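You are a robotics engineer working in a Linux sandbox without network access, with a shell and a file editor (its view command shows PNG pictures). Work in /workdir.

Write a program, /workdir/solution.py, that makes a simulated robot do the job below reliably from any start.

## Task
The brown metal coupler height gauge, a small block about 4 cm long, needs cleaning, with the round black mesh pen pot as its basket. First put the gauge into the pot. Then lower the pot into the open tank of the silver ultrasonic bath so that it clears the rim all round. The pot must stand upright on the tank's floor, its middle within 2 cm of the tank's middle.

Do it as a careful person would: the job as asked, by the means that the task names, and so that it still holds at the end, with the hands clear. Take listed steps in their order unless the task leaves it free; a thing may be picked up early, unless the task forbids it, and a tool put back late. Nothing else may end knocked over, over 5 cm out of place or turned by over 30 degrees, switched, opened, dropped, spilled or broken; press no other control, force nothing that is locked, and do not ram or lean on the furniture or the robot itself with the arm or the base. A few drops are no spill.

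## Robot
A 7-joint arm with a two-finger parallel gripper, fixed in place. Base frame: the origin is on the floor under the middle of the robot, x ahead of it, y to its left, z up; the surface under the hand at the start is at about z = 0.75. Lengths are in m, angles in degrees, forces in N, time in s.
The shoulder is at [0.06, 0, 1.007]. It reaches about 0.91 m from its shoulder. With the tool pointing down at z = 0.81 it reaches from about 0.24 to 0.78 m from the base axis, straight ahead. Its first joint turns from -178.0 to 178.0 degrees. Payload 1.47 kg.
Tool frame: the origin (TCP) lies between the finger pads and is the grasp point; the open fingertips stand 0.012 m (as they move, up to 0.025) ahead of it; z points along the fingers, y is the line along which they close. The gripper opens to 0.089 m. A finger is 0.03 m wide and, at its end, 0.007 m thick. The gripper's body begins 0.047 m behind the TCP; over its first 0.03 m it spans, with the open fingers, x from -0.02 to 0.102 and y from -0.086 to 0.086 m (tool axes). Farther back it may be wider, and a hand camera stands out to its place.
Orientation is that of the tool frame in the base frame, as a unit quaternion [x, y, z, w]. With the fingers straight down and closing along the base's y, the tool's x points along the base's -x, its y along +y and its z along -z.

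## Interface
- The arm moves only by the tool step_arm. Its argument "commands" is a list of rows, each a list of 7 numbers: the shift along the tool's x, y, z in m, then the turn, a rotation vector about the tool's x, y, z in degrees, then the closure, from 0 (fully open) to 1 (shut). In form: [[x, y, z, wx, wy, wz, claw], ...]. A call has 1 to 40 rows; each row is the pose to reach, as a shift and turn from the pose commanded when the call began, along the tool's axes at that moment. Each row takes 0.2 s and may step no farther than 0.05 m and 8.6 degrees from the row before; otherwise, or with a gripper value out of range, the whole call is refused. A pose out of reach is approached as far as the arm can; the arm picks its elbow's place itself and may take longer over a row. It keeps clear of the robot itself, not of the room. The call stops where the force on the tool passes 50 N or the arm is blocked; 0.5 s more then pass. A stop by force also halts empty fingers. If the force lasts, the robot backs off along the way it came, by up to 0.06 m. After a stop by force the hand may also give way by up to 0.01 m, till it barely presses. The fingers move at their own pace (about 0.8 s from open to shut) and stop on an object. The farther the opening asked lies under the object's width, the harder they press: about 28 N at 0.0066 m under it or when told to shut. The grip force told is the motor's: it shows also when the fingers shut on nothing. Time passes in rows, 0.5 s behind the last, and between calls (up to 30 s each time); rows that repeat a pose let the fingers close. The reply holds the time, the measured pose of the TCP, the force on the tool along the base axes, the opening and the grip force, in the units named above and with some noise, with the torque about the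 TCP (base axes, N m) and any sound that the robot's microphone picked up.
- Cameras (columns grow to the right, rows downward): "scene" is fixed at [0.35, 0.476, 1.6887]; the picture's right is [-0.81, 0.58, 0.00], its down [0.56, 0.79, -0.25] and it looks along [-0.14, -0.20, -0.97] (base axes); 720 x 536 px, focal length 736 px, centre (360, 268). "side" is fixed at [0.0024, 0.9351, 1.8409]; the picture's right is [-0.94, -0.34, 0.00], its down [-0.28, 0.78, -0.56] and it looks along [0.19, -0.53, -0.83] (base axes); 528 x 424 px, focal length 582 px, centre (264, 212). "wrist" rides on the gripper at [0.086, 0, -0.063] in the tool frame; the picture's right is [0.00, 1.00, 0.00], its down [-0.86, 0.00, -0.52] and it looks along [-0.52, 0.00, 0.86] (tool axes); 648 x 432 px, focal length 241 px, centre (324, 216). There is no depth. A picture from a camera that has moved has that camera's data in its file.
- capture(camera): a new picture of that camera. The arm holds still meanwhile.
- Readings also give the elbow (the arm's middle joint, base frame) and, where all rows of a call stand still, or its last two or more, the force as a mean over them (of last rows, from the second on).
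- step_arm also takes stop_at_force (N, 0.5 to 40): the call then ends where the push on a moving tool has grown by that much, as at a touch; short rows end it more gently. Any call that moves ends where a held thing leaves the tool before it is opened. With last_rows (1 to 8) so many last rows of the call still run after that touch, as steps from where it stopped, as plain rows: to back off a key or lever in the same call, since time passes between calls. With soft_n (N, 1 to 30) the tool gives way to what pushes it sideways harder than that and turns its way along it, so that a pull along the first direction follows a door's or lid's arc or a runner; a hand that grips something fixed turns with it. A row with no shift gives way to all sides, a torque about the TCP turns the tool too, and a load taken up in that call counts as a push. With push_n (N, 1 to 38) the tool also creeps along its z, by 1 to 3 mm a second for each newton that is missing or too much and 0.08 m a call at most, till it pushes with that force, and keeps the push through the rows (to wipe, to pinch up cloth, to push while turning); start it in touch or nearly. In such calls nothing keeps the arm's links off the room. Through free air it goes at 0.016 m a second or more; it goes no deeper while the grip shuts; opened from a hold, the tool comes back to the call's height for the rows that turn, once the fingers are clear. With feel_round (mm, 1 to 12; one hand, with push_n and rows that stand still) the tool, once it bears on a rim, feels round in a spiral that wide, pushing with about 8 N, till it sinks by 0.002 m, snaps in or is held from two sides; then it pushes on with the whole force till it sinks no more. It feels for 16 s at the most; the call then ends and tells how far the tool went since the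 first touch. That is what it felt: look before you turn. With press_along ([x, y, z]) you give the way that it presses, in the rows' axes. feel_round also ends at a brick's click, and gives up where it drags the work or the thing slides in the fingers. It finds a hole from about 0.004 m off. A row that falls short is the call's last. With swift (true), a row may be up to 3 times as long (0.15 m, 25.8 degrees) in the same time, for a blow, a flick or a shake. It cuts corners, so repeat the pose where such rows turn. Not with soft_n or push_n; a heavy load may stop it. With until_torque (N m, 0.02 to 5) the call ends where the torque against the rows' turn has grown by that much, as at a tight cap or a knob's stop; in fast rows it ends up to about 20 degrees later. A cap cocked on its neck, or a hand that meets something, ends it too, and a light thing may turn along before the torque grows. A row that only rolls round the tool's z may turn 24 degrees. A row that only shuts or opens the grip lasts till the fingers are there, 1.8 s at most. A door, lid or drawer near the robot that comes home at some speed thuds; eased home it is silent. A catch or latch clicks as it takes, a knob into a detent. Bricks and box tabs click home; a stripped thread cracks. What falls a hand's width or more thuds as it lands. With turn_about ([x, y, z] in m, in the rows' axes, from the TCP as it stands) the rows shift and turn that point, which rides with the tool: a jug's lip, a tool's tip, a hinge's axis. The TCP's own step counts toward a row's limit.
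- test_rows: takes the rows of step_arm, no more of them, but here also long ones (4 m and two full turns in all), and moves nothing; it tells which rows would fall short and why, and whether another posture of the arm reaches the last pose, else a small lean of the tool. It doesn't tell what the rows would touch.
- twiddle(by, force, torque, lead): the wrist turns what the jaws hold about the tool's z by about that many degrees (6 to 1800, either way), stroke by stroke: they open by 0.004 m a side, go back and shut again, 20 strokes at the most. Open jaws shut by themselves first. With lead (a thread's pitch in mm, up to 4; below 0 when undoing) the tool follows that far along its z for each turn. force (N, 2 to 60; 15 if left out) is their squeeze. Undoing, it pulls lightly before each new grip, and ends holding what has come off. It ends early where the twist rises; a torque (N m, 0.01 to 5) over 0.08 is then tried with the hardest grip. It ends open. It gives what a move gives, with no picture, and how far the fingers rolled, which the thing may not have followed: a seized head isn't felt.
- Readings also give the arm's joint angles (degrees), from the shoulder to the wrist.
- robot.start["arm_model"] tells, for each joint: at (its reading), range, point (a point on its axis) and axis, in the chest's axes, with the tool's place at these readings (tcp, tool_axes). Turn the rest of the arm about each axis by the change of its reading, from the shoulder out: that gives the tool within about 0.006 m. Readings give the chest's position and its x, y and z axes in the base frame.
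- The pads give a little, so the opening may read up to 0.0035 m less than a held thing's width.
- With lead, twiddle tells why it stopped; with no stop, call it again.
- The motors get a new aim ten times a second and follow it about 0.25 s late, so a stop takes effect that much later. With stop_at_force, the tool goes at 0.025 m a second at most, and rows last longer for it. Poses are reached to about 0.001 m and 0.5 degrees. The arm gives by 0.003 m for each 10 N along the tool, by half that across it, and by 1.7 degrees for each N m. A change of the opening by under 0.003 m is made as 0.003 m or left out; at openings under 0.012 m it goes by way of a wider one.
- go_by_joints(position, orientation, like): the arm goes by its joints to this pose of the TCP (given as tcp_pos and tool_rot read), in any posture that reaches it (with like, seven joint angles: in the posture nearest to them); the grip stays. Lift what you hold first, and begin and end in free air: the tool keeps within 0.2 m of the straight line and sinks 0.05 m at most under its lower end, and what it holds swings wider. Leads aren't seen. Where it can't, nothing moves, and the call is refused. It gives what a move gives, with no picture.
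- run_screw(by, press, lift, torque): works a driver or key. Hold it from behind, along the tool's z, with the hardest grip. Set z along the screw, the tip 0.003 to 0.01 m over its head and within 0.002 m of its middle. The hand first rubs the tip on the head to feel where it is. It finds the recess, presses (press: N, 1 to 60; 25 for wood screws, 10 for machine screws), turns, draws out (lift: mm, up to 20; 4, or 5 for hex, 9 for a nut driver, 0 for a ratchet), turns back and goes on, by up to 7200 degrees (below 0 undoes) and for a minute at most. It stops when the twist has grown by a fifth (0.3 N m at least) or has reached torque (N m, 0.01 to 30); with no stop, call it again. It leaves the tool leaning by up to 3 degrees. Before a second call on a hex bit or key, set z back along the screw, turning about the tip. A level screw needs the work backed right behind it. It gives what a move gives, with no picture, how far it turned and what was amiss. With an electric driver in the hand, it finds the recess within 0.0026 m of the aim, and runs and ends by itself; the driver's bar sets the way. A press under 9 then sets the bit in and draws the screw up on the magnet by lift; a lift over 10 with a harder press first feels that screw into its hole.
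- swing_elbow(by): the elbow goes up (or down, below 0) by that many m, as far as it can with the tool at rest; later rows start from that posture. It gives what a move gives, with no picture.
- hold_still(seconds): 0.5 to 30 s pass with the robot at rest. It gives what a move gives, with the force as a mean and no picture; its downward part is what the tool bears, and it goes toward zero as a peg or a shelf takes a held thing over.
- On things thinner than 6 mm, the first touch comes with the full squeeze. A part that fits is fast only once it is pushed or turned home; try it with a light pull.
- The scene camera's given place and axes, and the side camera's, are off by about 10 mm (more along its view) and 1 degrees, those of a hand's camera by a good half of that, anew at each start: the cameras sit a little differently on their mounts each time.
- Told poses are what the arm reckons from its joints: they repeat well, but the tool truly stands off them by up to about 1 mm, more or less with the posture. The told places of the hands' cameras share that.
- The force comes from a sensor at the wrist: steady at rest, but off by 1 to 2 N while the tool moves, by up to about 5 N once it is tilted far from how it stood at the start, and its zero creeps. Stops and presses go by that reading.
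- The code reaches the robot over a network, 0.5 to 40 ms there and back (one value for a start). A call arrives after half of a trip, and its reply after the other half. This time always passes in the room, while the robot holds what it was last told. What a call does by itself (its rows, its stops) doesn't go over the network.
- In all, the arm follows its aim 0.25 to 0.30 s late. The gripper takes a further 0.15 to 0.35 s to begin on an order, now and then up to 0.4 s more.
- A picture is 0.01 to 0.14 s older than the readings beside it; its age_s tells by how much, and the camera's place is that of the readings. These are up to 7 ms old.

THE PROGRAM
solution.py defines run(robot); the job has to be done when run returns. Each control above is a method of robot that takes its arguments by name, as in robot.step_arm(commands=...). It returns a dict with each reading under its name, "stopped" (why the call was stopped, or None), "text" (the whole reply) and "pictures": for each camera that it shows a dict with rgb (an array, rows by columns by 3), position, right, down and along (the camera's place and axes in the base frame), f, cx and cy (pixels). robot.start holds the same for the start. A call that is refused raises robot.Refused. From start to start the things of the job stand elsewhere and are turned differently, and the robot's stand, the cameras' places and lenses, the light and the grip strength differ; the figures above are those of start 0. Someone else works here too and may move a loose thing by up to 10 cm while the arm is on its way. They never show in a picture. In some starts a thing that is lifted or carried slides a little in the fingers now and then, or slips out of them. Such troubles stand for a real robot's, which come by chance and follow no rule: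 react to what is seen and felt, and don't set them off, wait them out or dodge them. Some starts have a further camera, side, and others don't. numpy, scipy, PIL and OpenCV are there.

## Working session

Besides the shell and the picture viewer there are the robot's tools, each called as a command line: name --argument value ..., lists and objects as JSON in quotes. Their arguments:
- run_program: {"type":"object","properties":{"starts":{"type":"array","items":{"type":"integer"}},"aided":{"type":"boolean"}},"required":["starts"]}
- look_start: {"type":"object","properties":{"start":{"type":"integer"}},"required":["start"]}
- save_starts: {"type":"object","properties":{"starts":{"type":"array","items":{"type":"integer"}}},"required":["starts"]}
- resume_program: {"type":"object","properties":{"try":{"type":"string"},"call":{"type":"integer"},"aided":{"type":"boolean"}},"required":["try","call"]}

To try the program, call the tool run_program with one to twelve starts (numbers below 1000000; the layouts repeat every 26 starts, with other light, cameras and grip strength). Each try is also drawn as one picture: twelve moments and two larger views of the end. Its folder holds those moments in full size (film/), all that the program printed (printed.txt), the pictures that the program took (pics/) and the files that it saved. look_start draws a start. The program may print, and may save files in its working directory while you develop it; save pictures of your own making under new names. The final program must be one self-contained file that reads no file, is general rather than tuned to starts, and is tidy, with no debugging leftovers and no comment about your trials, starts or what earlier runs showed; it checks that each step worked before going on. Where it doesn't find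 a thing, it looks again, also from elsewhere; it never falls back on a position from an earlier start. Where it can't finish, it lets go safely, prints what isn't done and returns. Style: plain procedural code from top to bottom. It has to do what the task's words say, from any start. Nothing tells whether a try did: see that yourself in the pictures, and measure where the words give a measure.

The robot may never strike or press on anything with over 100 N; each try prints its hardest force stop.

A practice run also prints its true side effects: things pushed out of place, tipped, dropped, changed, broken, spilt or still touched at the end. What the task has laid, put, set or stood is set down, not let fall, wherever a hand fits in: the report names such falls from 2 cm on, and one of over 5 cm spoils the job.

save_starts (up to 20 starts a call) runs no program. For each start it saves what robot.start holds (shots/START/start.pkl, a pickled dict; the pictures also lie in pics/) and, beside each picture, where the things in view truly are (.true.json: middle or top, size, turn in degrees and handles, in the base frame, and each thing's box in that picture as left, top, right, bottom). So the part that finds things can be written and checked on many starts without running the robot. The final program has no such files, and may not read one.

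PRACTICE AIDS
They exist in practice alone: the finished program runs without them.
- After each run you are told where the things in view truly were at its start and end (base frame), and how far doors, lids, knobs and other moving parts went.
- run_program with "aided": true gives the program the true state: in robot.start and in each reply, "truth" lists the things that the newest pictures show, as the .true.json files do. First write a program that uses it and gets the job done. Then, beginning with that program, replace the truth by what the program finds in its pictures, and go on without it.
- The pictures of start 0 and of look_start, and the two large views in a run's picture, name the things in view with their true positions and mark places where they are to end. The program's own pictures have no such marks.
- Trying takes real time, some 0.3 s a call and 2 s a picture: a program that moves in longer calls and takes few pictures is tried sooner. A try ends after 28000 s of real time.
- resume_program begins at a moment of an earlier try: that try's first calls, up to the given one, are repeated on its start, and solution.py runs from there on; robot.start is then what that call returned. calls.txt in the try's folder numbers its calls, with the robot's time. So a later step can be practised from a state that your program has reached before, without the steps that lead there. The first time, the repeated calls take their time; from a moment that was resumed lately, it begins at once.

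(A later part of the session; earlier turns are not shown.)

View /workdir/m.png

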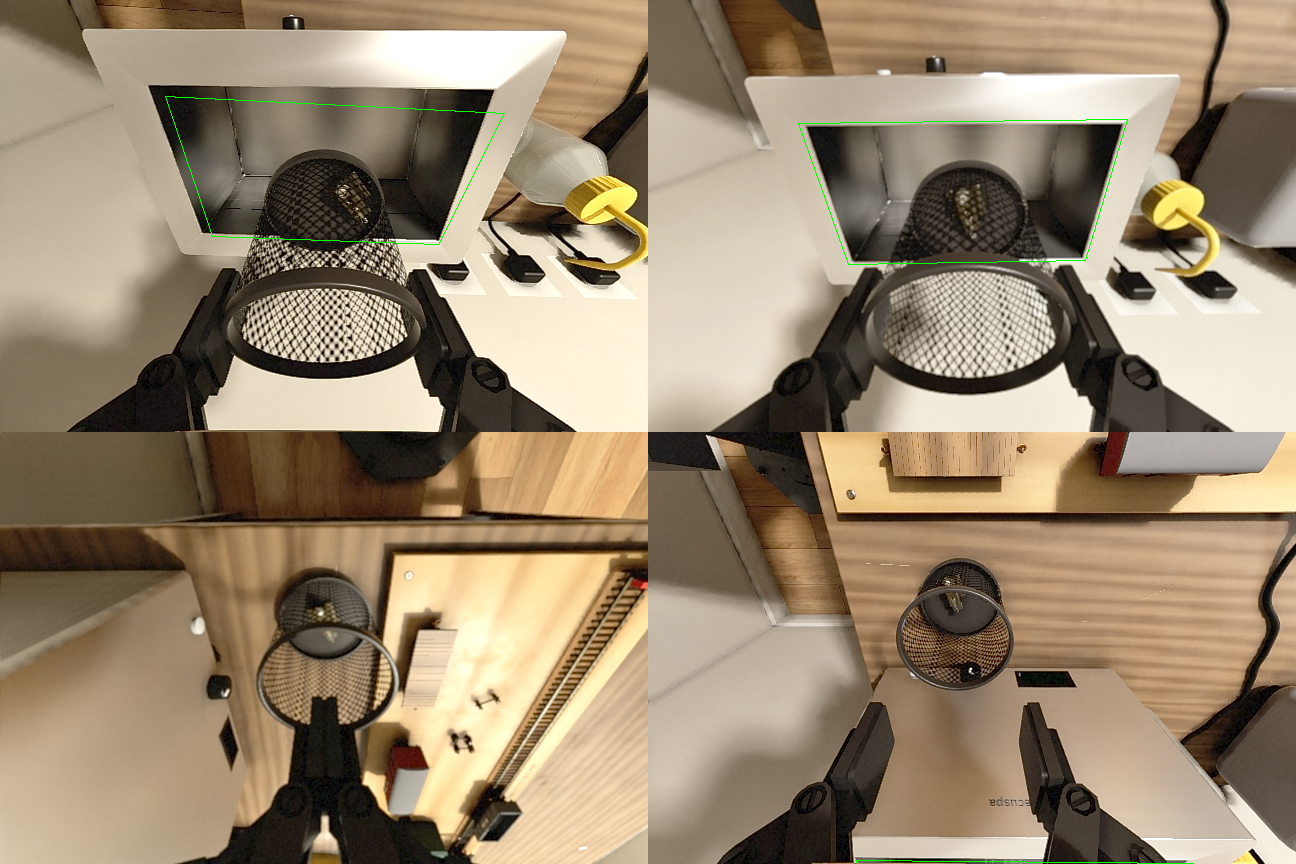

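run_program --starts '[26,27,28,29,30,31,32,33,34,35,20,25]' --aided true

```text
start 26: the program ran to its end; ended at 434 s after 200 calls; force stops 0; side effects: none; picture: runs/013_start26/film.png
truly, at the start (base frame, m): brown height gauge middle [0.241, 0.53, 0.756], turned 62.0 degrees; pen pot middle [0.22, 0.393, 0.799], turned -4.0 degrees; bath top [0.395, 0.358, 0.81], turned -84.0 degrees; ultrasonic bath middle [0.395, 0.358, 0.84], turned -84.0 degrees; ultrasonic bath timer knob middle [0.303, 0.314, 0.782], turned to 0.0 degrees (shut 0.0, open 270.0); ultrasonic bath power button middle [0.316, 0.254, 0.776], slid to -0.0 (shut 0.0, open 0.002); flat wagon middle [0.11, 0.37, 0.772], turned -90.0 degrees; wheelset middle [0.034, 0.415, 0.768], turned -59.0 degrees; goods van middle [0.11, 0.52, 0.787], turned -90.0 degrees; wheelset middle [0.044, 0.474, 0.768], turned -102.0 degrees; wheelset middle [0.036, 0.492, 0.768], turned -86.0 degrees
truly, at the end (base frame, m): brown height gauge middle [0.391, 0.362, 0.82], turned 96.0 degrees; pen pot middle [0.395, 0.359, 0.859], turned 21.0 degrees; bath top [0.395, 0.358, 0.81], turned -84.0 degrees; ultrasonic bath middle [0.395, 0.358, 0.84], turned -84.0 degrees; ultrasonic bath timer knob middle [0.303, 0.314, 0.782], turned to 0.0 degrees (shut 0.0, open 270.0); ultrasonic bath power button middle [0.316, 0.254, 0.776], slid to -0.0 (shut 0.0, open 0.002); ultrasonic bath plug middle [0.577, 0.54, 0.86], turned -90.0 degrees; ultrasonic bath cord middle [0.525, 0.507, 0.779]; wash bottle middle [0.429, 0.605, 0.855], turned 180.0 degrees; flat wagon middle [0.11, 0.37, 0.772], turned -90.0 degrees; throttle plug middle [0.577, 0.65, 0.86], turned -90.0 degrees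; goods van middle [0.11, 0.52, 0.787], turned -90.0 degrees
truly, parts that move: ultrasonic bath timer knob turns from 0 (shut) to 270 (open) degrees: 0 at the start, 0 to 0 on the way, 0 at the end; ultrasonic bath power button slides from 0 (shut) to 2 (open) mm: -0 at the start, -0 to -0 on the way, -0 at the end; label printer power button slides from 0 (shut) to 2 (open) mm: -0 at the start, -0 to -0 on the way, -0 at the end; throttle power key slides from 0 (shut) to 2 (open) mm: -0 at the start, -0 to -0 on the way, -0 at the end; direction slider slides from 0 (shut) to 18 (open) mm: 18 at the start, 18 to 18 on the way, 18 at the end; open wagon axle turns from 0 (shut) to 360 (open) degrees: -0 at the start, -0 to -0 on the way, -0 at the end; goods van axle turns from 0 (shut) to 360 (open) degrees: -0 at the start, -0 to -0 on the way, -0 at the end; goods van axle turns from 0 (shut) to 360 (open) degrees: -0 at the start, -0 to -0 on the way, -0 at the end
slip at [0.24, 0.53, 0.917, -117.124, -5.639, -10.575] ['put_gauge_in_pot']
Done: the gauge is in the pot, and the pot stands in the middle of the tank.

start 27: the program ran to its end; ended at 148 s after 70 calls; force stops 0; side effects: none; picture: runs/013_start27/film.png
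truly, at the start (base frame, m): brown height gauge middle [0.308, 0.388, 0.756], turned -48.0 degrees; pen pot middle [0.26, 0.53, 0.799], turned -57.0 degrees; bath top [0.447, 0.465, 0.81], turned -90.0 degrees; ultrasonic bath middle [0.447, 0.465, 0.84], turned -90.0 degrees; ultrasonic bath power button middle [0.357, 0.37, 0.776], slid to -0.0 (shut 0.0, open 0.002); ultrasonic bath timer knob middle [0.351, 0.431, 0.782], turned to 0.0 degrees (shut 0.0, open 270.0); flat wagon middle [0.16, 0.42, 0.772], turned -90.0 degrees
truly, at the end (base frame, m): brown height gauge middle [0.455, 0.459, 0.82], turned 159.0 degrees; pen pot middle [0.448, 0.465, 0.859], turned -167.0 degrees; bath top [0.447, 0.465, 0.81], turned -90.0 degrees; ultrasonic bath middle [0.447, 0.465, 0.84], turned -90.0 degrees; ultrasonic bath timer knob middle [0.351, 0.431, 0.782], turned to 0.0 degrees (shut 0.0, open 270.0); ultrasonic bath plug middle [0.627, 0.59, 0.86], turned -90.0 degrees; wash bottle middle [0.479, 0.655, 0.855], turned 180.0 degrees; ultrasonic bath cord middle [0.589, 0.584, 0.774]; throttle plug middle [0.627, 0.7, 0.86], turned -90.0 degrees; flat wagon middle [0.16, 0.42, 0.772], turned -90.0 degrees; goods van middle [0.16, 0.57, 0.787], turned -90.0 degrees; throttle cord middle [0.425, 0.741, 0.761]
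truly, parts that move: ultrasonic bath power button slides from 0 (shut) to 2 (open) mm: -0 at the start, -0 to -0 on the way, -0 at the end; ultrasonic bath timer knob turns from 0 (shut) to 270 (open) degrees: 0 at the start, 0 to 0 on the way, 0 at the end; label printer power button slides from 0 (shut) to 2 (open) mm: -0 at the start, -0 to -0 on the way, -0 at the end; throttle power key slides from 0 (shut) to 2 (open) mm: -0 at the start, -0 to -0 on the way, -0 at the end; direction slider slides from 0 (shut) to 18 (open) mm: 18 at the start, 18 to 18 on the way, 18 at the end; speed knob turns from 0 (shut) to 270 (open) degrees: 0 at the start, 0 to 0 on the way, 0 at the end
Done: the gauge is in the pot, and the pot stands in the middle of the tank.

start 28: the program ran to its end; ended at 148 s after 67 calls; force stops 0; side effects: none; picture: runs/013_start28/film.png
truly, at the start (base frame, m): brown height gauge middle [0.302, 0.607, 0.756], turned 83.0 degrees; pen pot middle [0.279, 0.409, 0.799], turned 18.0 degrees; bath top [0.447, 0.465, 0.81], turned -90.0 degrees; ultrasonic bath power button middle [0.357, 0.37, 0.776], slid to -0.0 (shut 0.0, open 0.002); ultrasonic bath middle [0.447, 0.465, 0.84], turned -90.0 degrees; ultrasonic bath timer knob middle [0.351, 0.431, 0.782], turned to 0.0 degrees (shut 0.0, open 270.0)
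truly, at the end (base frame, m): brown height gauge middle [0.447, 0.459, 0.82], turned 143.0 degrees; pen pot middle [0.445, 0.465, 0.859], turned 58.0 degrees; bath top [0.447, 0.465, 0.81], turned -90.0 degrees; ultrasonic bath middle [0.447, 0.465, 0.84], turned -90.0 degrees; ultrasonic bath timer knob middle [0.351, 0.431, 0.782], turned to 0.0 degrees (shut 0.0, open 270.0); ultrasonic bath power button middle [0.357, 0.37, 0.776], slid to -0.0 (shut 0.0, open 0.002); ultrasonic bath plug middle [0.627, 0.59, 0.86], turned -90.0 degrees; wash bottle middle [0.479, 0.655, 0.855], turned 180.0 degrees; ultrasonic bath cord middle [0.589, 0.584, 0.774]; throttle plug middle [0.627, 0.7, 0.86], turned -90.0 degrees; flat wagon middle [0.16, 0.42, 0.772], turned -90.0 degrees; goods van middle [0.16, 0.57, 0.787], turned -90.0 degrees; throttle cord middle [0.425, 0.741, 0.761]
truly, parts that move: ultrasonic bath power button slides from 0 (shut) to 2 (open) mm: -0 at the start, -0 to -0 on the way, -0 at the end; ultrasonic bath timer knob turns from 0 (shut) to 270 (open) degrees: 0 at the start, 0 to 0 on the way, 0 at the end; label printer power button slides from 0 (shut) to 2 (open) mm: -0 at the start, -0 to -0 on the way, -0 at the end; throttle power key slides from 0 (shut) to 2 (open) mm: -0 at the start, -0 to -0 on the way, -0 at the end; direction slider slides from 0 (shut) to 18 (open) mm: 18 at the start, 18 to 18 on the way, 18 at the end; speed knob turns from 0 (shut) to 270 (open) degrees: 0 at the start, 0 to 0 on the way, 0 at the end; goods van axle turns from 0 (shut) to 360 (open) degrees: -0 at the start, -0 to -0 on the way, -0 at the end; goods van axle turns from 0 (shut) to 360 (open) degrees: -0 at the start, -0 to -0 on the way,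 -0 at the end
Done: the gauge is in the pot, and the pot stands in the middle of the tank.

start 29: the program ran to its end; ended at 207 s after 97 calls; force stops 0; side effects: none; picture: runs/013_start29/film.png
truly, at the start (base frame, m): brown height gauge middle [0.318, 0.625, 0.756], turned -78.0 degrees; pen pot middle [0.319, 0.437, 0.799], turned -141.0 degrees; bath top [0.497, 0.515, 0.81], turned -90.0 degrees; flat wagon middle [0.21, 0.47, 0.772], turned -90.0 degrees; ultrasonic bath power button middle [0.407, 0.421, 0.776], slid to -0.0 (shut 0.0, open 0.002)
truly, at the end (base frame, m): brown height gauge middle [0.498, 0.512, 0.82], turned 0.0 degrees; pen pot middle [0.496, 0.513, 0.859], turned -100.0 degrees; bath top [0.497, 0.515, 0.81], turned -90.0 degrees; ultrasonic bath middle [0.497, 0.515, 0.84], turned -90.0 degrees; ultrasonic bath timer knob middle [0.401, 0.481, 0.782], turned to 0.0 degrees (shut 0.0, open 270.0); ultrasonic bath power button middle [0.407, 0.421, 0.776], slid to -0.0 (shut 0.0, open 0.002); ultrasonic bath plug middle [0.677, 0.64, 0.86], turned -90.0 degrees; wash bottle middle [0.529, 0.705, 0.855], turned 180.0 degrees; ultrasonic bath cord middle [0.639, 0.634, 0.774]; throttle plug middle [0.677, 0.75, 0.86], turned -90.0 degrees; flat wagon middle [0.21, 0.47, 0.772], turned -90.0 degrees; goods van middle [0.21, 0.62, 0.787], turned -90.0 degrees; throttle cord middle [0.474, 0.791, 0.761]
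truly, parts that move: ultrasonic bath power button slides from 0 (shut) to 2 (open) mm: -0 at the start, -0 to -0 on the way, -0 at the end; ultrasonic bath timer knob turns from 0 (shut) to 270 (open) degrees: 0 at the start, 0 to 0 on the way, 0 at the end; throttle power key slides from 0 (shut) to 2 (open) mm: -0 at the start, -0 to -0 on the way, -0 at the end; direction slider slides from 0 (shut) to 18 (open) mm: 18 at the start, 18 to 18 on the way, 18 at the end; label printer power button slides from 0 (shut) to 2 (open) mm: -0 at the start, -0 to -0 on the way, -0 at the end; open wagon axle turns from 0 (shut) to 360 (open) degrees: -0 at the start, -0 to -0 on the way, -0 at the end; speed knob turns from 0 (shut) to 270 (open) degrees: 0 at the start, 0 to 0 on the way, 0 at the end; flat wagon axle turns from 0 (shut) to 360 (open) degrees: -0 at the start, -0 to -0 on the way, -0 at the end
slip at [0.315, 0.628, 0.892, -78.555, -0.306, -0.194] ['put_gauge_in_pot']
slip at [0.315, 0.629, 0.843, -258.716, 0.0, 0.0] ['put_gauge_in_pot']
slip at [0.319, 0.437, 0.824, -40.133, -0.108, 0.039] ['put_gauge_in_pot']
Done: the gauge is in the pot, and the pot stands in the middle of the tank.

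start 30: the program ran to its end; ended at 100 s after 45 calls; force stops 0; side effects: none; picture: runs/013_start30/film.png
truly, at the start (base frame, m): brown height gauge middle [0.241, 0.703, 0.756], turned -104.0 degrees; pen pot middle [0.284, 0.395, 0.799], turned -71.0 degrees; bath top [0.444, 0.451, 0.81], turned -90.0 degrees; ultrasonic bath power button middle [0.354, 0.357, 0.776], slid to -0.0 (shut 0.0, open 0.002)
truly, at the end (base frame, m): brown height gauge middle [0.443, 0.452, 0.82], turned 1.0 degrees; pen pot middle [0.442, 0.451, 0.859], turned -70.0 degrees; bath top [0.444, 0.451, 0.81], turned -90.0 degrees; ultrasonic bath middle [0.444, 0.451, 0.84], turned -90.0 degrees; ultrasonic bath timer knob middle [0.348, 0.417, 0.782], turned to 0.0 degrees (shut 0.0, open 270.0); ultrasonic bath cord middle [0.581, 0.597, 0.781]; ultrasonic bath plug middle [0.627, 0.64, 0.86], turned -90.0 degrees; wash bottle middle [0.479, 0.705, 0.855], turned 180.0 degrees; flat wagon middle [0.16, 0.47, 0.772], turned -90.0 degrees; throttle plug middle [0.627, 0.75, 0.86], turned -90.0 degrees; goods van middle [0.16, 0.62, 0.787], turned -90.0 degrees
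truly, parts that move: ultrasonic bath power button slides from 0 (shut) to 2 (open) mm: -0 at the start, -0 to -0 on the way, -0 at the end; ultrasonic bath timer knob turns from 0 (shut) to 270 (open) degrees: 0 at the start, 0 to 0 on the way, 0 at the end; throttle power key slides from 0 (shut) to 2 (open) mm: -0 at the start, -0 to -0 on the way, -0 at the end; label printer power button slides from 0 (shut) to 2 (open) mm: -0 at the start, -0 to -0 on the way, -0 at the end; direction slider slides from 0 (shut) to 18 (open) mm: 18 at the start, 18 to 18 on the way, 18 at the end; speed knob turns from 0 (shut) to 270 (open) degrees: 0 at the start, 0 to 0 on the way, 0 at the end; open wagon axle turns from 0 (shut) to 360 (open) degrees: -0 at the start, -0 to -0 on the way, -0 at the end
Done: the gauge is in the pot, and the pot stands in the middle of the tank.

start 31: the program ran to its end; ended at 96 s after 44 calls; force stops 0; side effects: none; picture: runs/013_start31/film.png
truly, at the start (base frame, m): brown height gauge middle [0.284, 0.556, 0.756], turned -44.0 degrees; pen pot middle [0.289, 0.427, 0.799], turned 32.0 degrees; bath top [0.447, 0.465, 0.81], turned -90.0 degrees; ultrasonic bath middle [0.447, 0.465, 0.84], turned -90.0 degrees; ultrasonic bath timer knob middle [0.351, 0.431, 0.782], turned to 0.0 degrees (shut 0.0, open 270.0); flat wagon middle [0.16, 0.42, 0.772], turned -90.0 degrees; goods van middle [0.16, 0.57, 0.787], turned -90.0 degrees; wheelset middle [0.084, 0.465, 0.768], turned -59.0 degrees; wheelset middle [0.094, 0.524, 0.768], turned -102.0 degrees; wheelset middle [0.086, 0.542, 0.768], turned -86.0 degrees; wash bottle middle [0.479, 0.655, 0.855], turned 180.0 degrees
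truly, at the end (base frame, m): brown height gauge middle [0.442, 0.466, 0.82], turned 43.0 degrees; pen pot middle [0.447, 0.468, 0.859], turned 63.0 degrees; bath top [0.447, 0.465, 0.81], turned -90.0 degrees; ultrasonic bath middle [0.447, 0.465, 0.84], turned -90.0 degrees; ultrasonic bath timer knob middle [0.351, 0.431, 0.782], turned to 0.0 degrees (shut 0.0, open 270.0); ultrasonic bath plug middle [0.627, 0.59, 0.86], turned -90.0 degrees; wash bottle middle [0.479, 0.655, 0.855], turned 180.0 degrees; ultrasonic bath cord middle [0.589, 0.584, 0.774]; flat wagon middle [0.16, 0.42, 0.772], turned -90.0 degrees; goods van middle [0.16, 0.57, 0.787], turned -90.0 degrees; throttle cord middle [0.425, 0.741, 0.761]
truly, parts that move: ultrasonic bath timer knob turns from 0 (shut) to 270 (open) degrees: 0 at the start, 0 to 0 on the way, 0 at the end; ultrasonic bath power button slides from 0 (shut) to 2 (open) mm: -0 at the start, -0 to -0 on the way, -0 at the end; label printer power button slides from 0 (shut) to 2 (open) mm: -0 at the start, -0 to -0 on the way, -0 at the end; throttle power key slides from 0 (shut) to 2 (open) mm: -0 at the start, -0 to -0 on the way, -0 at the end; direction slider slides from 0 (shut) to 18 (open) mm: 18 at the start, 18 to 18 on the way, 18 at the end; speed knob turns from 0 (shut) to 270 (open) degrees: 0 at the start, 0 to 0 on the way, 0 at the end
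Done: the gauge is in the pot, and the pot stands in the middle of the tank.

start 32: the program ran to its end; ended at 181 s after 91 calls; force stops 0; side effects: none; picture: runs/013_start32/film.png
truly, at the start (base frame, m): brown height gauge middle [0.302, 0.494, 0.756], turned 138.0 degrees; pen pot middle [0.32, 0.383, 0.799], turned 124.0 degrees; bath top [0.522, 0.453, 0.81], turned -92.0 degrees; wheelset middle [0.134, 0.465, 0.768], turned -59.0 degrees; wheelset middle [0.144, 0.524, 0.768], turned -102.0 degrees; wheelset middle [0.136, 0.542, 0.768], turned -86.0 degrees; track rubber middle [-0.08, 0.46, 0.76], turned -75.0 degrees; goods van middle [0.21, 0.57, 0.787], turned -90.0 degrees; flat wagon middle [0.21, 0.42, 0.772], turned -90.0 degrees; open wagon middle [0.06, 0.68, 0.785], turned -90.0 degrees
truly, at the end (base frame, m): brown height gauge middle [0.373, 0.428, 0.783], turned -60.0 degrees; pen pot middle [0.37, 0.426, 0.813], turned -164.0 degrees; bath top [0.522, 0.453, 0.81], turned -92.0 degrees; ultrasonic bath middle [0.522, 0.453, 0.84], turned -92.0 degrees; ultrasonic bath timer knob middle [0.424, 0.424, 0.782], turned to 0.0 degrees (shut 0.0, open 270.0); ultrasonic bath power button middle [0.428, 0.363, 0.776], slid to -0.0 (shut 0.0, open 0.002); wash bottle middle [0.529, 0.655, 0.855], turned 180.0 degrees; ultrasonic bath plug middle [0.677, 0.59, 0.86], turned -90.0 degrees; flat wagon middle [0.21, 0.42, 0.772], turned -90.0 degrees; goods van middle [0.21, 0.57, 0.787], turned -90.0 degrees; ultrasonic bath cord middle [0.653, 0.581, 0.774]; throttle plug middle [0.677, 0.7, 0.86], turned -90.0 degrees; wheelset middle [0.134, 0.465, 0.768], turned -59.0 degrees; wheelset middle [0.144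, 0.524, 0.768], turned -102.0 degrees; wheelset middle [0.136, 0.542, 0.768], turned -86.0 degrees; throttle cord middle [0.475, 0.741, 0.761]
truly, parts that move: ultrasonic bath timer knob turns from 0 (shut) to 270 (open) degrees: 0 at the start, 0 to 0 on the way, 0 at the end; ultrasonic bath power button slides from 0 (shut) to 2 (open) mm: -0 at the start, -0 to -0 on the way, -0 at the end; throttle power key slides from 0 (shut) to 2 (open) mm: -0 at the start, -0 to -0 on the way, -0 at the end; direction slider slides from 0 (shut) to 18 (open) mm: 18 at the start, 18 to 18 on the way, 18 at the end; label printer power button slides from 0 (shut) to 2 (open) mm: -0 at the start, -0 to -0 on the way, -0 at the end
slip at [0.321, 0.383, 0.881, -50.158, 0.269, -0.505] ['put_gauge_in_pot']
slip at [0.32, 0.384, 0.908, -22.957, 0.089, -0.135] ['lower_pot_into_tank']
slip at [0.322, 0.386, 0.922, -122.358, -0.045, -0.156] ['lower_pot_into_tank']
Not done: the pot does not stand in the tank's middle; a move was refused (row 1 steps farther than a row can; nothing moved).

start 33: the program ran to its end; ended at 195 s after 99 calls; force stops 0; side effects: pen pot tipped; pen pot was dropped, not set down; pen pot was let fall 12 cm into its place; picture: runs/013_start33/film.png
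truly, at the start (base frame, m): brown height gauge middle [0.258, 0.547, 0.756], turned -61.0 degrees; pen pot middle [0.291, 0.345, 0.799], turned 153.0 degrees; bath top [0.447, 0.415, 0.81], turned -90.0 degrees; wheelset middle [0.084, 0.415, 0.768], turned -59.0 degrees; flat wagon middle [0.16, 0.37, 0.772], turned -90.0 degrees; wheelset middle [0.094, 0.474, 0.768], turned -102.0 degrees; wheelset middle [0.086, 0.492, 0.768], turned -86.0 degrees; goods van middle [0.16, 0.52, 0.787], turned -90.0 degrees; track rubber middle [-0.13, 0.41, 0.76], turned -75.0 degrees; open wagon middle [0.01, 0.63, 0.785], turned -90.0 degrees
truly, at the end (base frame, m): brown height gauge middle [0.277, 0.478, 0.763], turned -89.0 degrees; pen pot middle [0.29, 0.465, 0.789], turned -175.0 degrees; bath top [0.447, 0.415, 0.81], turned -90.0 degrees; goods van middle [0.16, 0.52, 0.787], turned -90.0 degrees; wheelset middle [0.094, 0.474, 0.768], turned -102.0 degrees; wheelset middle [0.086, 0.492, 0.768], turned -86.0 degrees; wheelset middle [0.084, 0.415, 0.768], turned -59.0 degrees; flat wagon middle [0.16, 0.37, 0.772], turned -90.0 degrees; open wagon middle [0.01, 0.63, 0.785], turned -90.0 degrees; direction slider middle [0.101, 0.71, 0.815], slid to 0.018 (shut 0.0, open 0.018); throttle power key middle [0.141, 0.72, 0.81], slid to -0.0 (shut 0.0, open 0.002); ultrasonic bath timer knob middle [0.351, 0.381, 0.782], turned to 0.0 degrees (shut 0.0, open 270.0); ultrasonic bath middle [0.447, 0.415, 0.84], turned -90.0 degrees; ultrasonic bath power button middle [0.357, 0.321, 0.776], slid to -0.0 (shut 0.0, open 0.002); speed knob middle [0.121, 0.788, 0.818], turned to 0.0 degrees (shut 0.0, open 270.0); track rubber middle [-0.13, 0.41, 0.76], turned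 -75.0 degrees
truly, parts that move: ultrasonic bath timer knob turns from 0 (shut) to 270 (open) degrees: 0 at the start, 0 to 0 on the way, 0 at the end; throttle power key slides from 0 (shut) to 2 (open) mm: -0 at the start, -0 to -0 on the way, -0 at the end; direction slider slides from 0 (shut) to 18 (open) mm: 18 at the start, 18 to 18 on the way, 18 at the end; label printer power button slides from 0 (shut) to 2 (open) mm: -0 at the start, -0 to -0 on the way, -0 at the end; ultrasonic bath power button slides from 0 (shut) to 2 (open) mm: -0 at the start, -0 to -0 on the way, -0 at the end; speed knob turns from 0 (shut) to 270 (open) degrees: 0 at the start, 0 to 0 on the way, 0 at the end; open wagon axle turns from 0 (shut) to 360 (open) degrees: -0 at the start, -0 to -0 on the way, -0 at the end; led strip switch slides from 0 (shut) to 2 (open) mm: -0 at the start, -0 to -0 on the way, -0 at the end
slip at [0.289, 0.346, 1.013, 0.802, 0.344, 0.002] ['lower_pot_into_tank']
Not done: the pot does not stand in the tank's middle; the bath or the upright pot was not found.

start 34: the program ran to its end; ended at 247 s after 124 calls; force stops 0; side effects: pen pot tipped; pen pot was dropped, not set down; pen pot was let fall 7 cm into its place; picture: runs/013_start34/film.png
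truly, at the start (base frame, m): brown height gauge middle [0.3, 0.672, 0.756], turned 115.0 degrees; pen pot middle [0.288, 0.405, 0.799], turned -142.0 degrees; bath top [0.447, 0.465, 0.81], turned -90.0 degrees; ultrasonic bath power button middle [0.357, 0.37, 0.776], slid to -0.0 (shut 0.0, open 0.002); ultrasonic bath middle [0.447, 0.465, 0.84], turned -90.0 degrees
truly, at the end (base frame, m): brown height gauge middle [0.295, 0.487, 0.762], turned 135.0 degrees; pen pot middle [0.302, 0.506, 0.789], turned 169.0 degrees; bath top [0.447, 0.465, 0.81], turned -90.0 degrees; goods van middle [0.16, 0.57, 0.787], turned -90.0 degrees; flat wagon middle [0.16, 0.42, 0.772], turned -90.0 degrees; wheelset middle [0.084, 0.465, 0.768], turned -59.0 degrees; wheelset middle [0.094, 0.524, 0.768], turned -102.0 degrees; wheelset middle [0.086, 0.542, 0.768], turned -86.0 degrees; ultrasonic bath timer knob middle [0.351, 0.431, 0.782], turned to 0.0 degrees (shut 0.0, open 270.0); open wagon middle [0.01, 0.68, 0.785], turned -90.0 degrees; ultrasonic bath power button middle [0.357, 0.37, 0.776], slid to -0.0 (shut 0.0, open 0.002); direction slider middle [0.101, 0.76, 0.815], slid to 0.018 (shut 0.0, open 0.018); ultrasonic bath middle [0.447, 0.465, 0.84], turned -90.0 degrees; throttle power key middle [0.141, 0.77, 0.81], slid to -0.0 (shut 0.0, open 0.002); track rubber middle [-0.13, 0.46, 0.76], turned -75.0 degrees
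truly, parts that move: ultrasonic bath power button slides from 0 (shut) to 2 (open) mm: -0 at the start, -0 to -0 on the way, -0 at the end; ultrasonic bath timer knob turns from 0 (shut) to 270 (open) degrees: 0 at the start, 0 to 0 on the way, 0 at the end; label printer power button slides from 0 (shut) to 2 (open) mm: -0 at the start, -0 to -0 on the way, -0 at the end; throttle power key slides from 0 (shut) to 2 (open) mm: -0 at the start, -0 to -0 on the way, -0 at the end; direction slider slides from 0 (shut) to 18 (open) mm: 18 at the start, 18 to 18 on the way, 18 at the end; goods van axle turns from 0 (shut) to 360 (open) degrees: -0 at the start, -0 to -0 on the way, -0 at the end; goods van axle turns from 0 (shut) to 360 (open) degrees: -0 at the start, -0 to -0 on the way, -0 at the end; flat wagon axle turns from 0 (shut) to 360 (open) degrees: -0 at the start, -0 to -0 on the way, -0 at the end
slip at [0.295, 0.552, 0.894, -34.804, 0.0, 0.0] ['put_gauge_in_pot']
slip at [0.288, 0.405, 0.963, 0.344, -0.228, -0.23] ['lower_pot_into_tank']
Not done: the pot does not stand in the tank's middle; the bath or the upright pot was not found.

start 35: the program ran to its end; ended at 98 s after 44 calls; force stops 0; side effects: none; picture: runs/013_start35/film.png
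truly, at the start (base frame, m): brown height gauge middle [0.246, 0.559, 0.756], turned -98.0 degrees; pen pot middle [0.291, 0.475, 0.799], turned 79.0 degrees; bath top [0.447, 0.515, 0.81], turned -90.0 degrees; flat wagon middle [0.16, 0.47, 0.772], turned -90.0 degrees; wheelset middle [0.084, 0.515, 0.768], turned -59.0 degrees; wheelset middle [0.094, 0.574, 0.768], turned -102.0 degrees; goods van middle [0.16, 0.62, 0.787], turned -90.0 degrees; wheelset middle [0.086, 0.592, 0.768], turned -86.0 degrees; ultrasonic bath timer knob middle [0.351, 0.481, 0.782], turned to 0.0 degrees (shut 0.0, open 270.0); track rubber middle [-0.13, 0.51, 0.76], turned -75.0 degrees; ultrasonic bath power button middle [0.357, 0.42, 0.776], slid to -0.0 (shut 0.0, open 0.002); open wagon middle [0.01, 0.73, 0.785], turned -90.0 degrees
truly, at the end (base frame, m): brown height gauge middle [0.441, 0.515, 0.82], turned 2.0 degrees; pen pot middle [0.446, 0.517, 0.859], turned 109.0 degrees; bath top [0.447, 0.515, 0.81], turned -90.0 degrees; ultrasonic bath middle [0.447, 0.515, 0.84], turned -90.0 degrees; ultrasonic bath timer knob middle [0.351, 0.481, 0.782], turned to 0.0 degrees (shut 0.0, open 270.0); ultrasonic bath power button middle [0.357, 0.42, 0.776], slid to -0.0 (shut 0.0, open 0.002); ultrasonic bath plug middle [0.627, 0.64, 0.86], turned -90.0 degrees; wash bottle middle [0.479, 0.705, 0.855], turned 180.0 degrees; ultrasonic bath cord middle [0.589, 0.634, 0.774]; flat wagon middle [0.16, 0.47, 0.772], turned -90.0 degrees; goods van middle [0.16, 0.62, 0.787], turned -90.0 degrees; throttle cord middle [0.425, 0.791, 0.761]; wheelset middle [0.084, 0.515, 0.768], turned -59.0 degrees
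truly, parts that move: ultrasonic bath timer knob turns from 0 (shut) to 270 (open) degrees: 0 at the start, 0 to 0 on the way, 0 at the end; ultrasonic bath power button slides from 0 (shut) to 2 (open) mm: -0 at the start, -0 to -0 on the way, -0 at the end; throttle power key slides from 0 (shut) to 2 (open) mm: -0 at the start, -0 to -0 on the way, -0 at the end; label printer power button slides from 0 (shut) to 2 (open) mm: -0 at the start, -0 to -0 on the way, -0 at the end; direction slider slides from 0 (shut) to 18 (open) mm: 18 at the start, 18 to 18 on the way, 18 at the end
Done: the gauge is in the pot, and the pot stands in the middle of the tank.

start 20: the program ran to its end; ended at 149 s after 70 calls; force stops 0; side effects: none; picture: runs/013_start20/film.png
truly, at the start (base frame, m): brown height gauge middle [0.244, 0.649, 0.756], turned 27.0 degrees; pen pot middle [0.266, 0.455, 0.799], turned 122.0 degrees; bath top [0.447, 0.465, 0.81], turned -90.0 degrees; ultrasonic bath middle [0.447, 0.465, 0.84], turned -90.0 degrees; ultrasonic bath timer knob middle [0.351, 0.431, 0.782], turned to 0.0 degrees (shut 0.0, open 270.0); ultrasonic bath power button middle [0.357, 0.37, 0.776], slid to -0.0 (shut 0.0, open 0.002); flat wagon middle [0.16, 0.42, 0.772], turned -90.0 degrees; goods van middle [0.16, 0.57, 0.787], turned -90.0 degrees; wheelset middle [0.084, 0.465, 0.768], turned -59.0 degrees; wash bottle middle [0.479, 0.655, 0.855], turned 180.0 degrees; wheelset middle [0.094, 0.524, 0.768], turned -102.0 degrees; wheelset middle [0.086, 0.542, 0.768], turned -86.0 degrees; ultrasonic bath plug middle [0.627, 0.59, 0.86], turned -90.0 degrees
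truly, at the end (base frame, m): brown height gauge middle [0.447, 0.464, 0.82], turned 77.0 degrees; pen pot middle [0.447, 0.465, 0.859], turned 166.0 degrees; bath top [0.447, 0.465, 0.81], turned -90.0 degrees; ultrasonic bath middle [0.447, 0.465, 0.84], turned -90.0 degrees; ultrasonic bath timer knob middle [0.351, 0.431, 0.782], turned to 0.0 degrees (shut 0.0, open 270.0); ultrasonic bath power button middle [0.357, 0.37, 0.776], slid to -0.0 (shut 0.0, open 0.002); ultrasonic bath plug middle [0.627, 0.59, 0.86], turned -90.0 degrees; wash bottle middle [0.479, 0.655, 0.855], turned 180.0 degrees; ultrasonic bath cord middle [0.589, 0.584, 0.774]; flat wagon middle [0.16, 0.42, 0.772], turned -90.0 degrees; goods van middle [0.16, 0.57, 0.787], turned -90.0 degrees; throttle cord middle [0.425, 0.741, 0.761]
truly, parts that move: ultrasonic bath timer knob turns from 0 (shut) to 270 (open) degrees: 0 at the start, 0 to 0 on the way, 0 at the end; ultrasonic bath power button slides from 0 (shut) to 2 (open) mm: -0 at the start, -0 to -0 on the way, -0 at the end; label printer power button slides from 0 (shut) to 2 (open) mm: -0 at the start, -0 to -0 on the way, -0 at the end; throttle power key slides from 0 (shut) to 2 (open) mm: -0 at the start, -0 to -0 on the way, -0 at the end; direction slider slides from 0 (shut) to 18 (open) mm: 18 at the start, 18 to 18 on the way, 18 at the end; speed knob turns from 0 (shut) to 270 (open) degrees: 0 at the start, 0 to 0 on the way, 0 at the end; goods van axle turns from 0 (shut) to 360 (open) degrees: -0 at the start, -0 to -0 on the way, -0 at the end; flat wagon axle turns from 0 (shut) to 360 (open) degrees: -0 at the start, -0 to -0 on the way, -0 at the end
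Done: the gauge is in the pot, and the pot stands in the middle of the tank.

start 25: the program ran to its end; ended at 98 s after 45 calls; force stops 0; side effects: none; picture: runs/013_start25/film.png
truly, at the start (base frame, m): brown height gauge middle [0.333, 0.58, 0.756], turned -155.0 degrees; pen pot middle [0.304, 0.367, 0.799], turned -163.0 degrees; bath top [0.497, 0.465, 0.81], turned -90.0 degrees
truly, at the end (base frame, m): brown height gauge middle [0.496, 0.467, 0.82], turned -165.0 degrees; pen pot middle [0.495, 0.465, 0.859], turned -164.0 degrees; bath top [0.497, 0.465, 0.81], turned -90.0 degrees; ultrasonic bath middle [0.497, 0.465, 0.84], turned -90.0 degrees; ultrasonic bath timer knob middle [0.401, 0.431, 0.782], turned to 0.0 degrees (shut 0.0, open 270.0); ultrasonic bath power button middle [0.407, 0.37, 0.776], slid to -0.0 (shut 0.0, open 0.002); ultrasonic bath plug middle [0.677, 0.59, 0.86], turned -90.0 degrees; wash bottle middle [0.529, 0.655, 0.855], turned 180.0 degrees; ultrasonic bath cord middle [0.639, 0.584, 0.774]; flat wagon middle [0.21, 0.42, 0.772], turned -90.0 degrees; goods van middle [0.21, 0.57, 0.787], turned -90.0 degrees; throttle cord middle [0.475, 0.741, 0.761]
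truly, parts that move: ultrasonic bath timer knob turns from 0 (shut) to 270 (open) degrees: 0 at the start, 0 to 0 on the way, 0 at the end; ultrasonic bath power button slides from 0 (shut) to 2 (open) mm: -0 at the start, -0 to -0 on the way, -0 at the end; throttle power key slides from 0 (shut) to 2 (open) mm: -0 at the start, -0 to -0 on the way, -0 at the end; direction slider slides from 0 (shut) to 18 (open) mm: 18 at the start, 18 to 18 on the way, 18 at the end; label printer power button slides from 0 (shut) to 2 (open) mm: -0 at the start, -0 to -0 on the way, -0 at the end
Done: the gauge is in the pot, and the pot stands in the middle of the tank.
```

```bash
cd /workdir; for s in 32 33 34; do echo "=== $s"; grep -v "find_b\|find_pot\|look_into" runs/013_start$s/trace.txt | cut -c1-200 | awk '/take_pot|pot_grip/{f=1} f' | head -48; done
```

```text
=== 32
    pot_grip ([0.322, 0.384, 0.835, -22.75, 0.0, 0.0],0.049) | t60 [0.368, 0.337, 0.945, -45.062, -10.534, 10.589] 0.0 
    travel True | t66 [0.321, 0.384, 0.895, -22.485, 0.022, 0.112] 0.0885 
      truth g [0.32, 0.382, 0.76] 130.0 0 p [0.32, 0.383, 0.799] 0
    pot_is_still_there True | t66 [0.321, 0.384, 0.895, -22.485, 0.022, 0.112] 0.0885 
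    lower_to True | t70 [0.32, 0.384, 0.835, -22.957, 0.023, 0.112] 0.0885 
    grip_width 0.079 | t72 [0.32, 0.384, 0.835, -22.957, 0.023, 0.112] 0.0794 
  take_pot ([0.32, 0.384, 0.835, -22.75, 0.0, 0.0],[..]) | t72 [0.32, 0.384, 0.835, -22.957, 0.023, 0.112] 0.0794 
   STOP stopped in row 5: the held thing left the tool; the commanded pose is now the measured one [0.32, 0.384, 0.908, -22.957, 0.089, -0.135] [-0.5, -0.2, -0.4]
  travel False | t73 [0.32, 0.384, 0.908, -22.957, 0.089, -0.135] 0.0399 stopped in row 5: the held thing left the tool; the commande
  grip_width 0.000 | t74 [0.32, 0.384, 0.908, -22.845, 0.112, -0.023] 0.0 
lower_pot_into_tank None | t74 [0.32, 0.384, 0.908, -22.845, 0.112, -0.023] 0.0 
  find_gauge None | t94 [0.269, 0.439, 1.1, -169.559, 0.342, 0.031] 0.0338 
locate True | t94 [0.269, 0.439, 1.1, -169.559, 0.342, 0.031] 0.0338 
  travel True | t106 [0.257, 0.37, 0.945, -165.162, 14.353, 3.724] 0.0338 
      truth g [0.32, 0.384, 0.76] 124.0 0 p [0.321, 0.386, 0.799] 0
pot_holds_gauge True | t106 [0.257, 0.37, 0.945, -165.162, 14.353, 3.724] 0.0338 
    pot_grip ([0.322, 0.386, 0.835, -122.5, 0.0, 0.0],0.029) | t106 [0.257, 0.37, 0.945, -165.162, 14.353, 3.724] 0.0338 
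    travel True | t111 [0.322, 0.386, 0.895, -122.358, 0.0, 0.0] 0.0889 
      truth g [0.32, 0.384, 0.76] 124.0 0 p [0.321, 0.386, 0.799] 0
    pot_is_still_there True | t111 [0.322, 0.386, 0.895, -122.358, 0.0, 0.0] 0.0889 
    lower_to True | t116 [0.321, 0.386, 0.835, -122.358, 0.055, -0.1] 0.0889 
    grip_width 0.080 | t118 [0.321, 0.386, 0.835, -122.358, 0.1, 0.055] 0.0802 
  take_pot ([0.322, 0.386, 0.835, -122.5, 0.0, 0.0],[..]) | t118 [0.321, 0.386, 0.835, -122.358, 0.1, 0.055] 0.0802 
   STOP stopped in row 5: the held thing left the tool; the commanded pose is now the measured one [0.322, 0.386, 0.922, -122.358, -0.045, -0.156] [-0.4, -0.6, 0.2]
  travel False | t120 [0.322, 0.386, 0.922, -122.358, -0.045, -0.156] 0.0179 stopped in row 5: the held thing left the tool; the commande
  grip_width 0.000 | t120 [0.322, 0.386, 0.922, -122.358, 0.055, -0.1] 0.0 
lower_pot_into_tank None | t120 [0.322, 0.386, 0.922, -122.358, 0.055, -0.1] 0.0 
  find_gauge None | t144 [0.27, 0.44, 1.099, -170.016, 0.0, 0.0] 0.0338 
locate True | t144 [0.27, 0.44, 1.099, -170.016, 0.0, 0.0] 0.0338 
  travel True | t156 [0.256, 0.375, 0.945, -164.933, 14.455, 3.766] 0.0338 
      truth g [0.316, 0.388, 0.76] 115.0 0 p [0.318, 0.391, 0.799] 0
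pot_holds_gauge True | t156 [0.256, 0.375, 0.945, -164.933, 14.455, 3.766] 0.0338 
    pot_grip ([0.319, 0.391, 0.835, -142.75, 0.0, 0.0],0.017) | t156 [0.256, 0.375, 0.945, -164.933, 14.455, 3.766] 0.0338 
    travel True | t161 [0.319, 0.391, 0.895, -142.442, 0.289, 0.219] 0.0889 
      truth g [0.316, 0.388, 0.76] 115.0 0 p [0.318, 0.391, 0.799] 0
    pot_is_still_there True | t161 [0.319, 0.391, 0.895, -142.442, 0.289, 0.219] 0.0889 
    lower_to True | t165 [0.318, 0.391, 0.835, -143.021, -0.399, 0.108] 0.0889 
    grip_width 0.078 | t167 [0.318, 0.391, 0.836, -143.021, -0.399, 0.108] 0.0779 
  take_pot ([0.318, 0.391, 0.835, -142.75, 0.0, 0.0],[..]) | t167 [0.318, 0.391, 0.836, -143.021, -0.399, 0.108] 0.0779 
  travel True | t174 [0.422, 0.423, 1.051, -71.861, -0.573, -0.009] 0.0779 
      truth g [0.423, 0.42, 0.976] -174.0 0 p [0.421, 0.423, 1.015] 0
    travel True | t175 [0.424, 0.423, 1.051, -70.876, -0.573, -0.014] 0.0779 
   STOP stopped in row 9: the force on the tool changed by as much as was asked; the commanded pose now lies [0.431, 0.424, 1.015, -66.999, -0.225, 0.698] [-0.7, -0.6, 0.2]
   THUD
=== 33
    pot_grip ([0.29, 0.344, 0.835, 0.5, 0.0, 0.0],0.011) | t72 [0.307, 0.28, 0.945, -75.01, -3.931, 14.31] 0.0184 
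    travel True | t79 [0.291, 0.344, 0.895, 0.344, -0.115, 0.114] 0.0887 
      truth g [0.289, 0.344, 0.76] 180.0 0 p [0.291, 0.345, 0.799] 0
    pot_is_still_there True | t79 [0.291, 0.344, 0.895, 0.344, -0.115, 0.114] 0.0887 
    lower_to True | t83 [0.289, 0.345, 0.835, 0.688, 0.228, 0.116] 0.0887 
    grip_width 0.080 | t84 [0.289, 0.345, 0.835, 0.688, 0.228, 0.116] 0.08 
  take_pot ([0.29, 0.345, 0.835, 0.5, 0.0, 0.0],[..]) | t84 [0.289, 0.345, 0.835, 0.688, 0.228, 0.116] 0.08 
   STOP stopped in row 10: the held thing left the tool; the commanded pose is now the measured one [0.289, 0.346, 1.013, 0.802, 0.344, 0.002] [-0.1, 0.2, 0.7]
   THUD
  travel False | t87 [0.289, 0.346, 1.013, 0.802, 0.344, 0.002] 0.0676 stopped in row 10: the held thing left the tool; the command
  grip_width 0.000 | t88 [0.289, 0.346, 1.012, 0.688, 0.345, -0.227] 0.0 
lower_pot_into_tank None | t88 [0.289, 0.346, 1.012, 0.688, 0.345, -0.227] 0.0 
locate False | t190 [0.13, 0.47, 1.1, -152.456, -0.445, -0.109] 0.034 
=== 34
    pot_grip ([0.289, 0.405, 0.835, 0.0, 0.0, 0.0],0.014) | t123 [0.305, 0.341, 0.945, -74.919, -4.267, 14.273] 0.0171 
    travel True | t130 [0.289, 0.405, 0.895, -0.229, 0.115, 0.229] 0.0885 
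      truth g [0.274, 0.407, 0.76] -160.0 0 p [0.288, 0.405, 0.799] 0
    pot_is_still_there True | t130 [0.289, 0.405, 0.895, -0.229, 0.115, 0.229] 0.0885 
    lower_to True | t134 [0.289, 0.405, 0.835, 0.344, -0.114, -0.23] 0.0885 
    grip_width 0.079 | t136 [0.289, 0.405, 0.835, 0.344, -0.114, -0.23] 0.0792 
  take_pot ([0.288, 0.405, 0.835, 0.0, 0.0, 0.0],[..]) | t136 [0.289, 0.405, 0.835, 0.344, -0.114, -0.23] 0.0792 
   STOP stopped in row 8: the held thing left the tool; the commanded pose is now the measured one [0.288, 0.405, 0.963, 0.344, -0.228, -0.23] [0.4, 0.0, 0.4]
  travel False | t138 [0.288, 0.405, 0.963, 0.344, -0.228, -0.23] 0.0501 stopped in row 8: the held thing left the tool; the commande
  grip_width 0.000 | t139 [0.288, 0.405, 0.963, 0.344, -0.114, -0.23] 0.0 
lower_pot_into_tank None | t139 [0.288, 0.405, 0.963, 0.344, -0.114, -0.23] 0.0 
locate False | t242 [0.13, 0.47, 1.1, -152.344, -0.056, -0.25] 0.0339 
```

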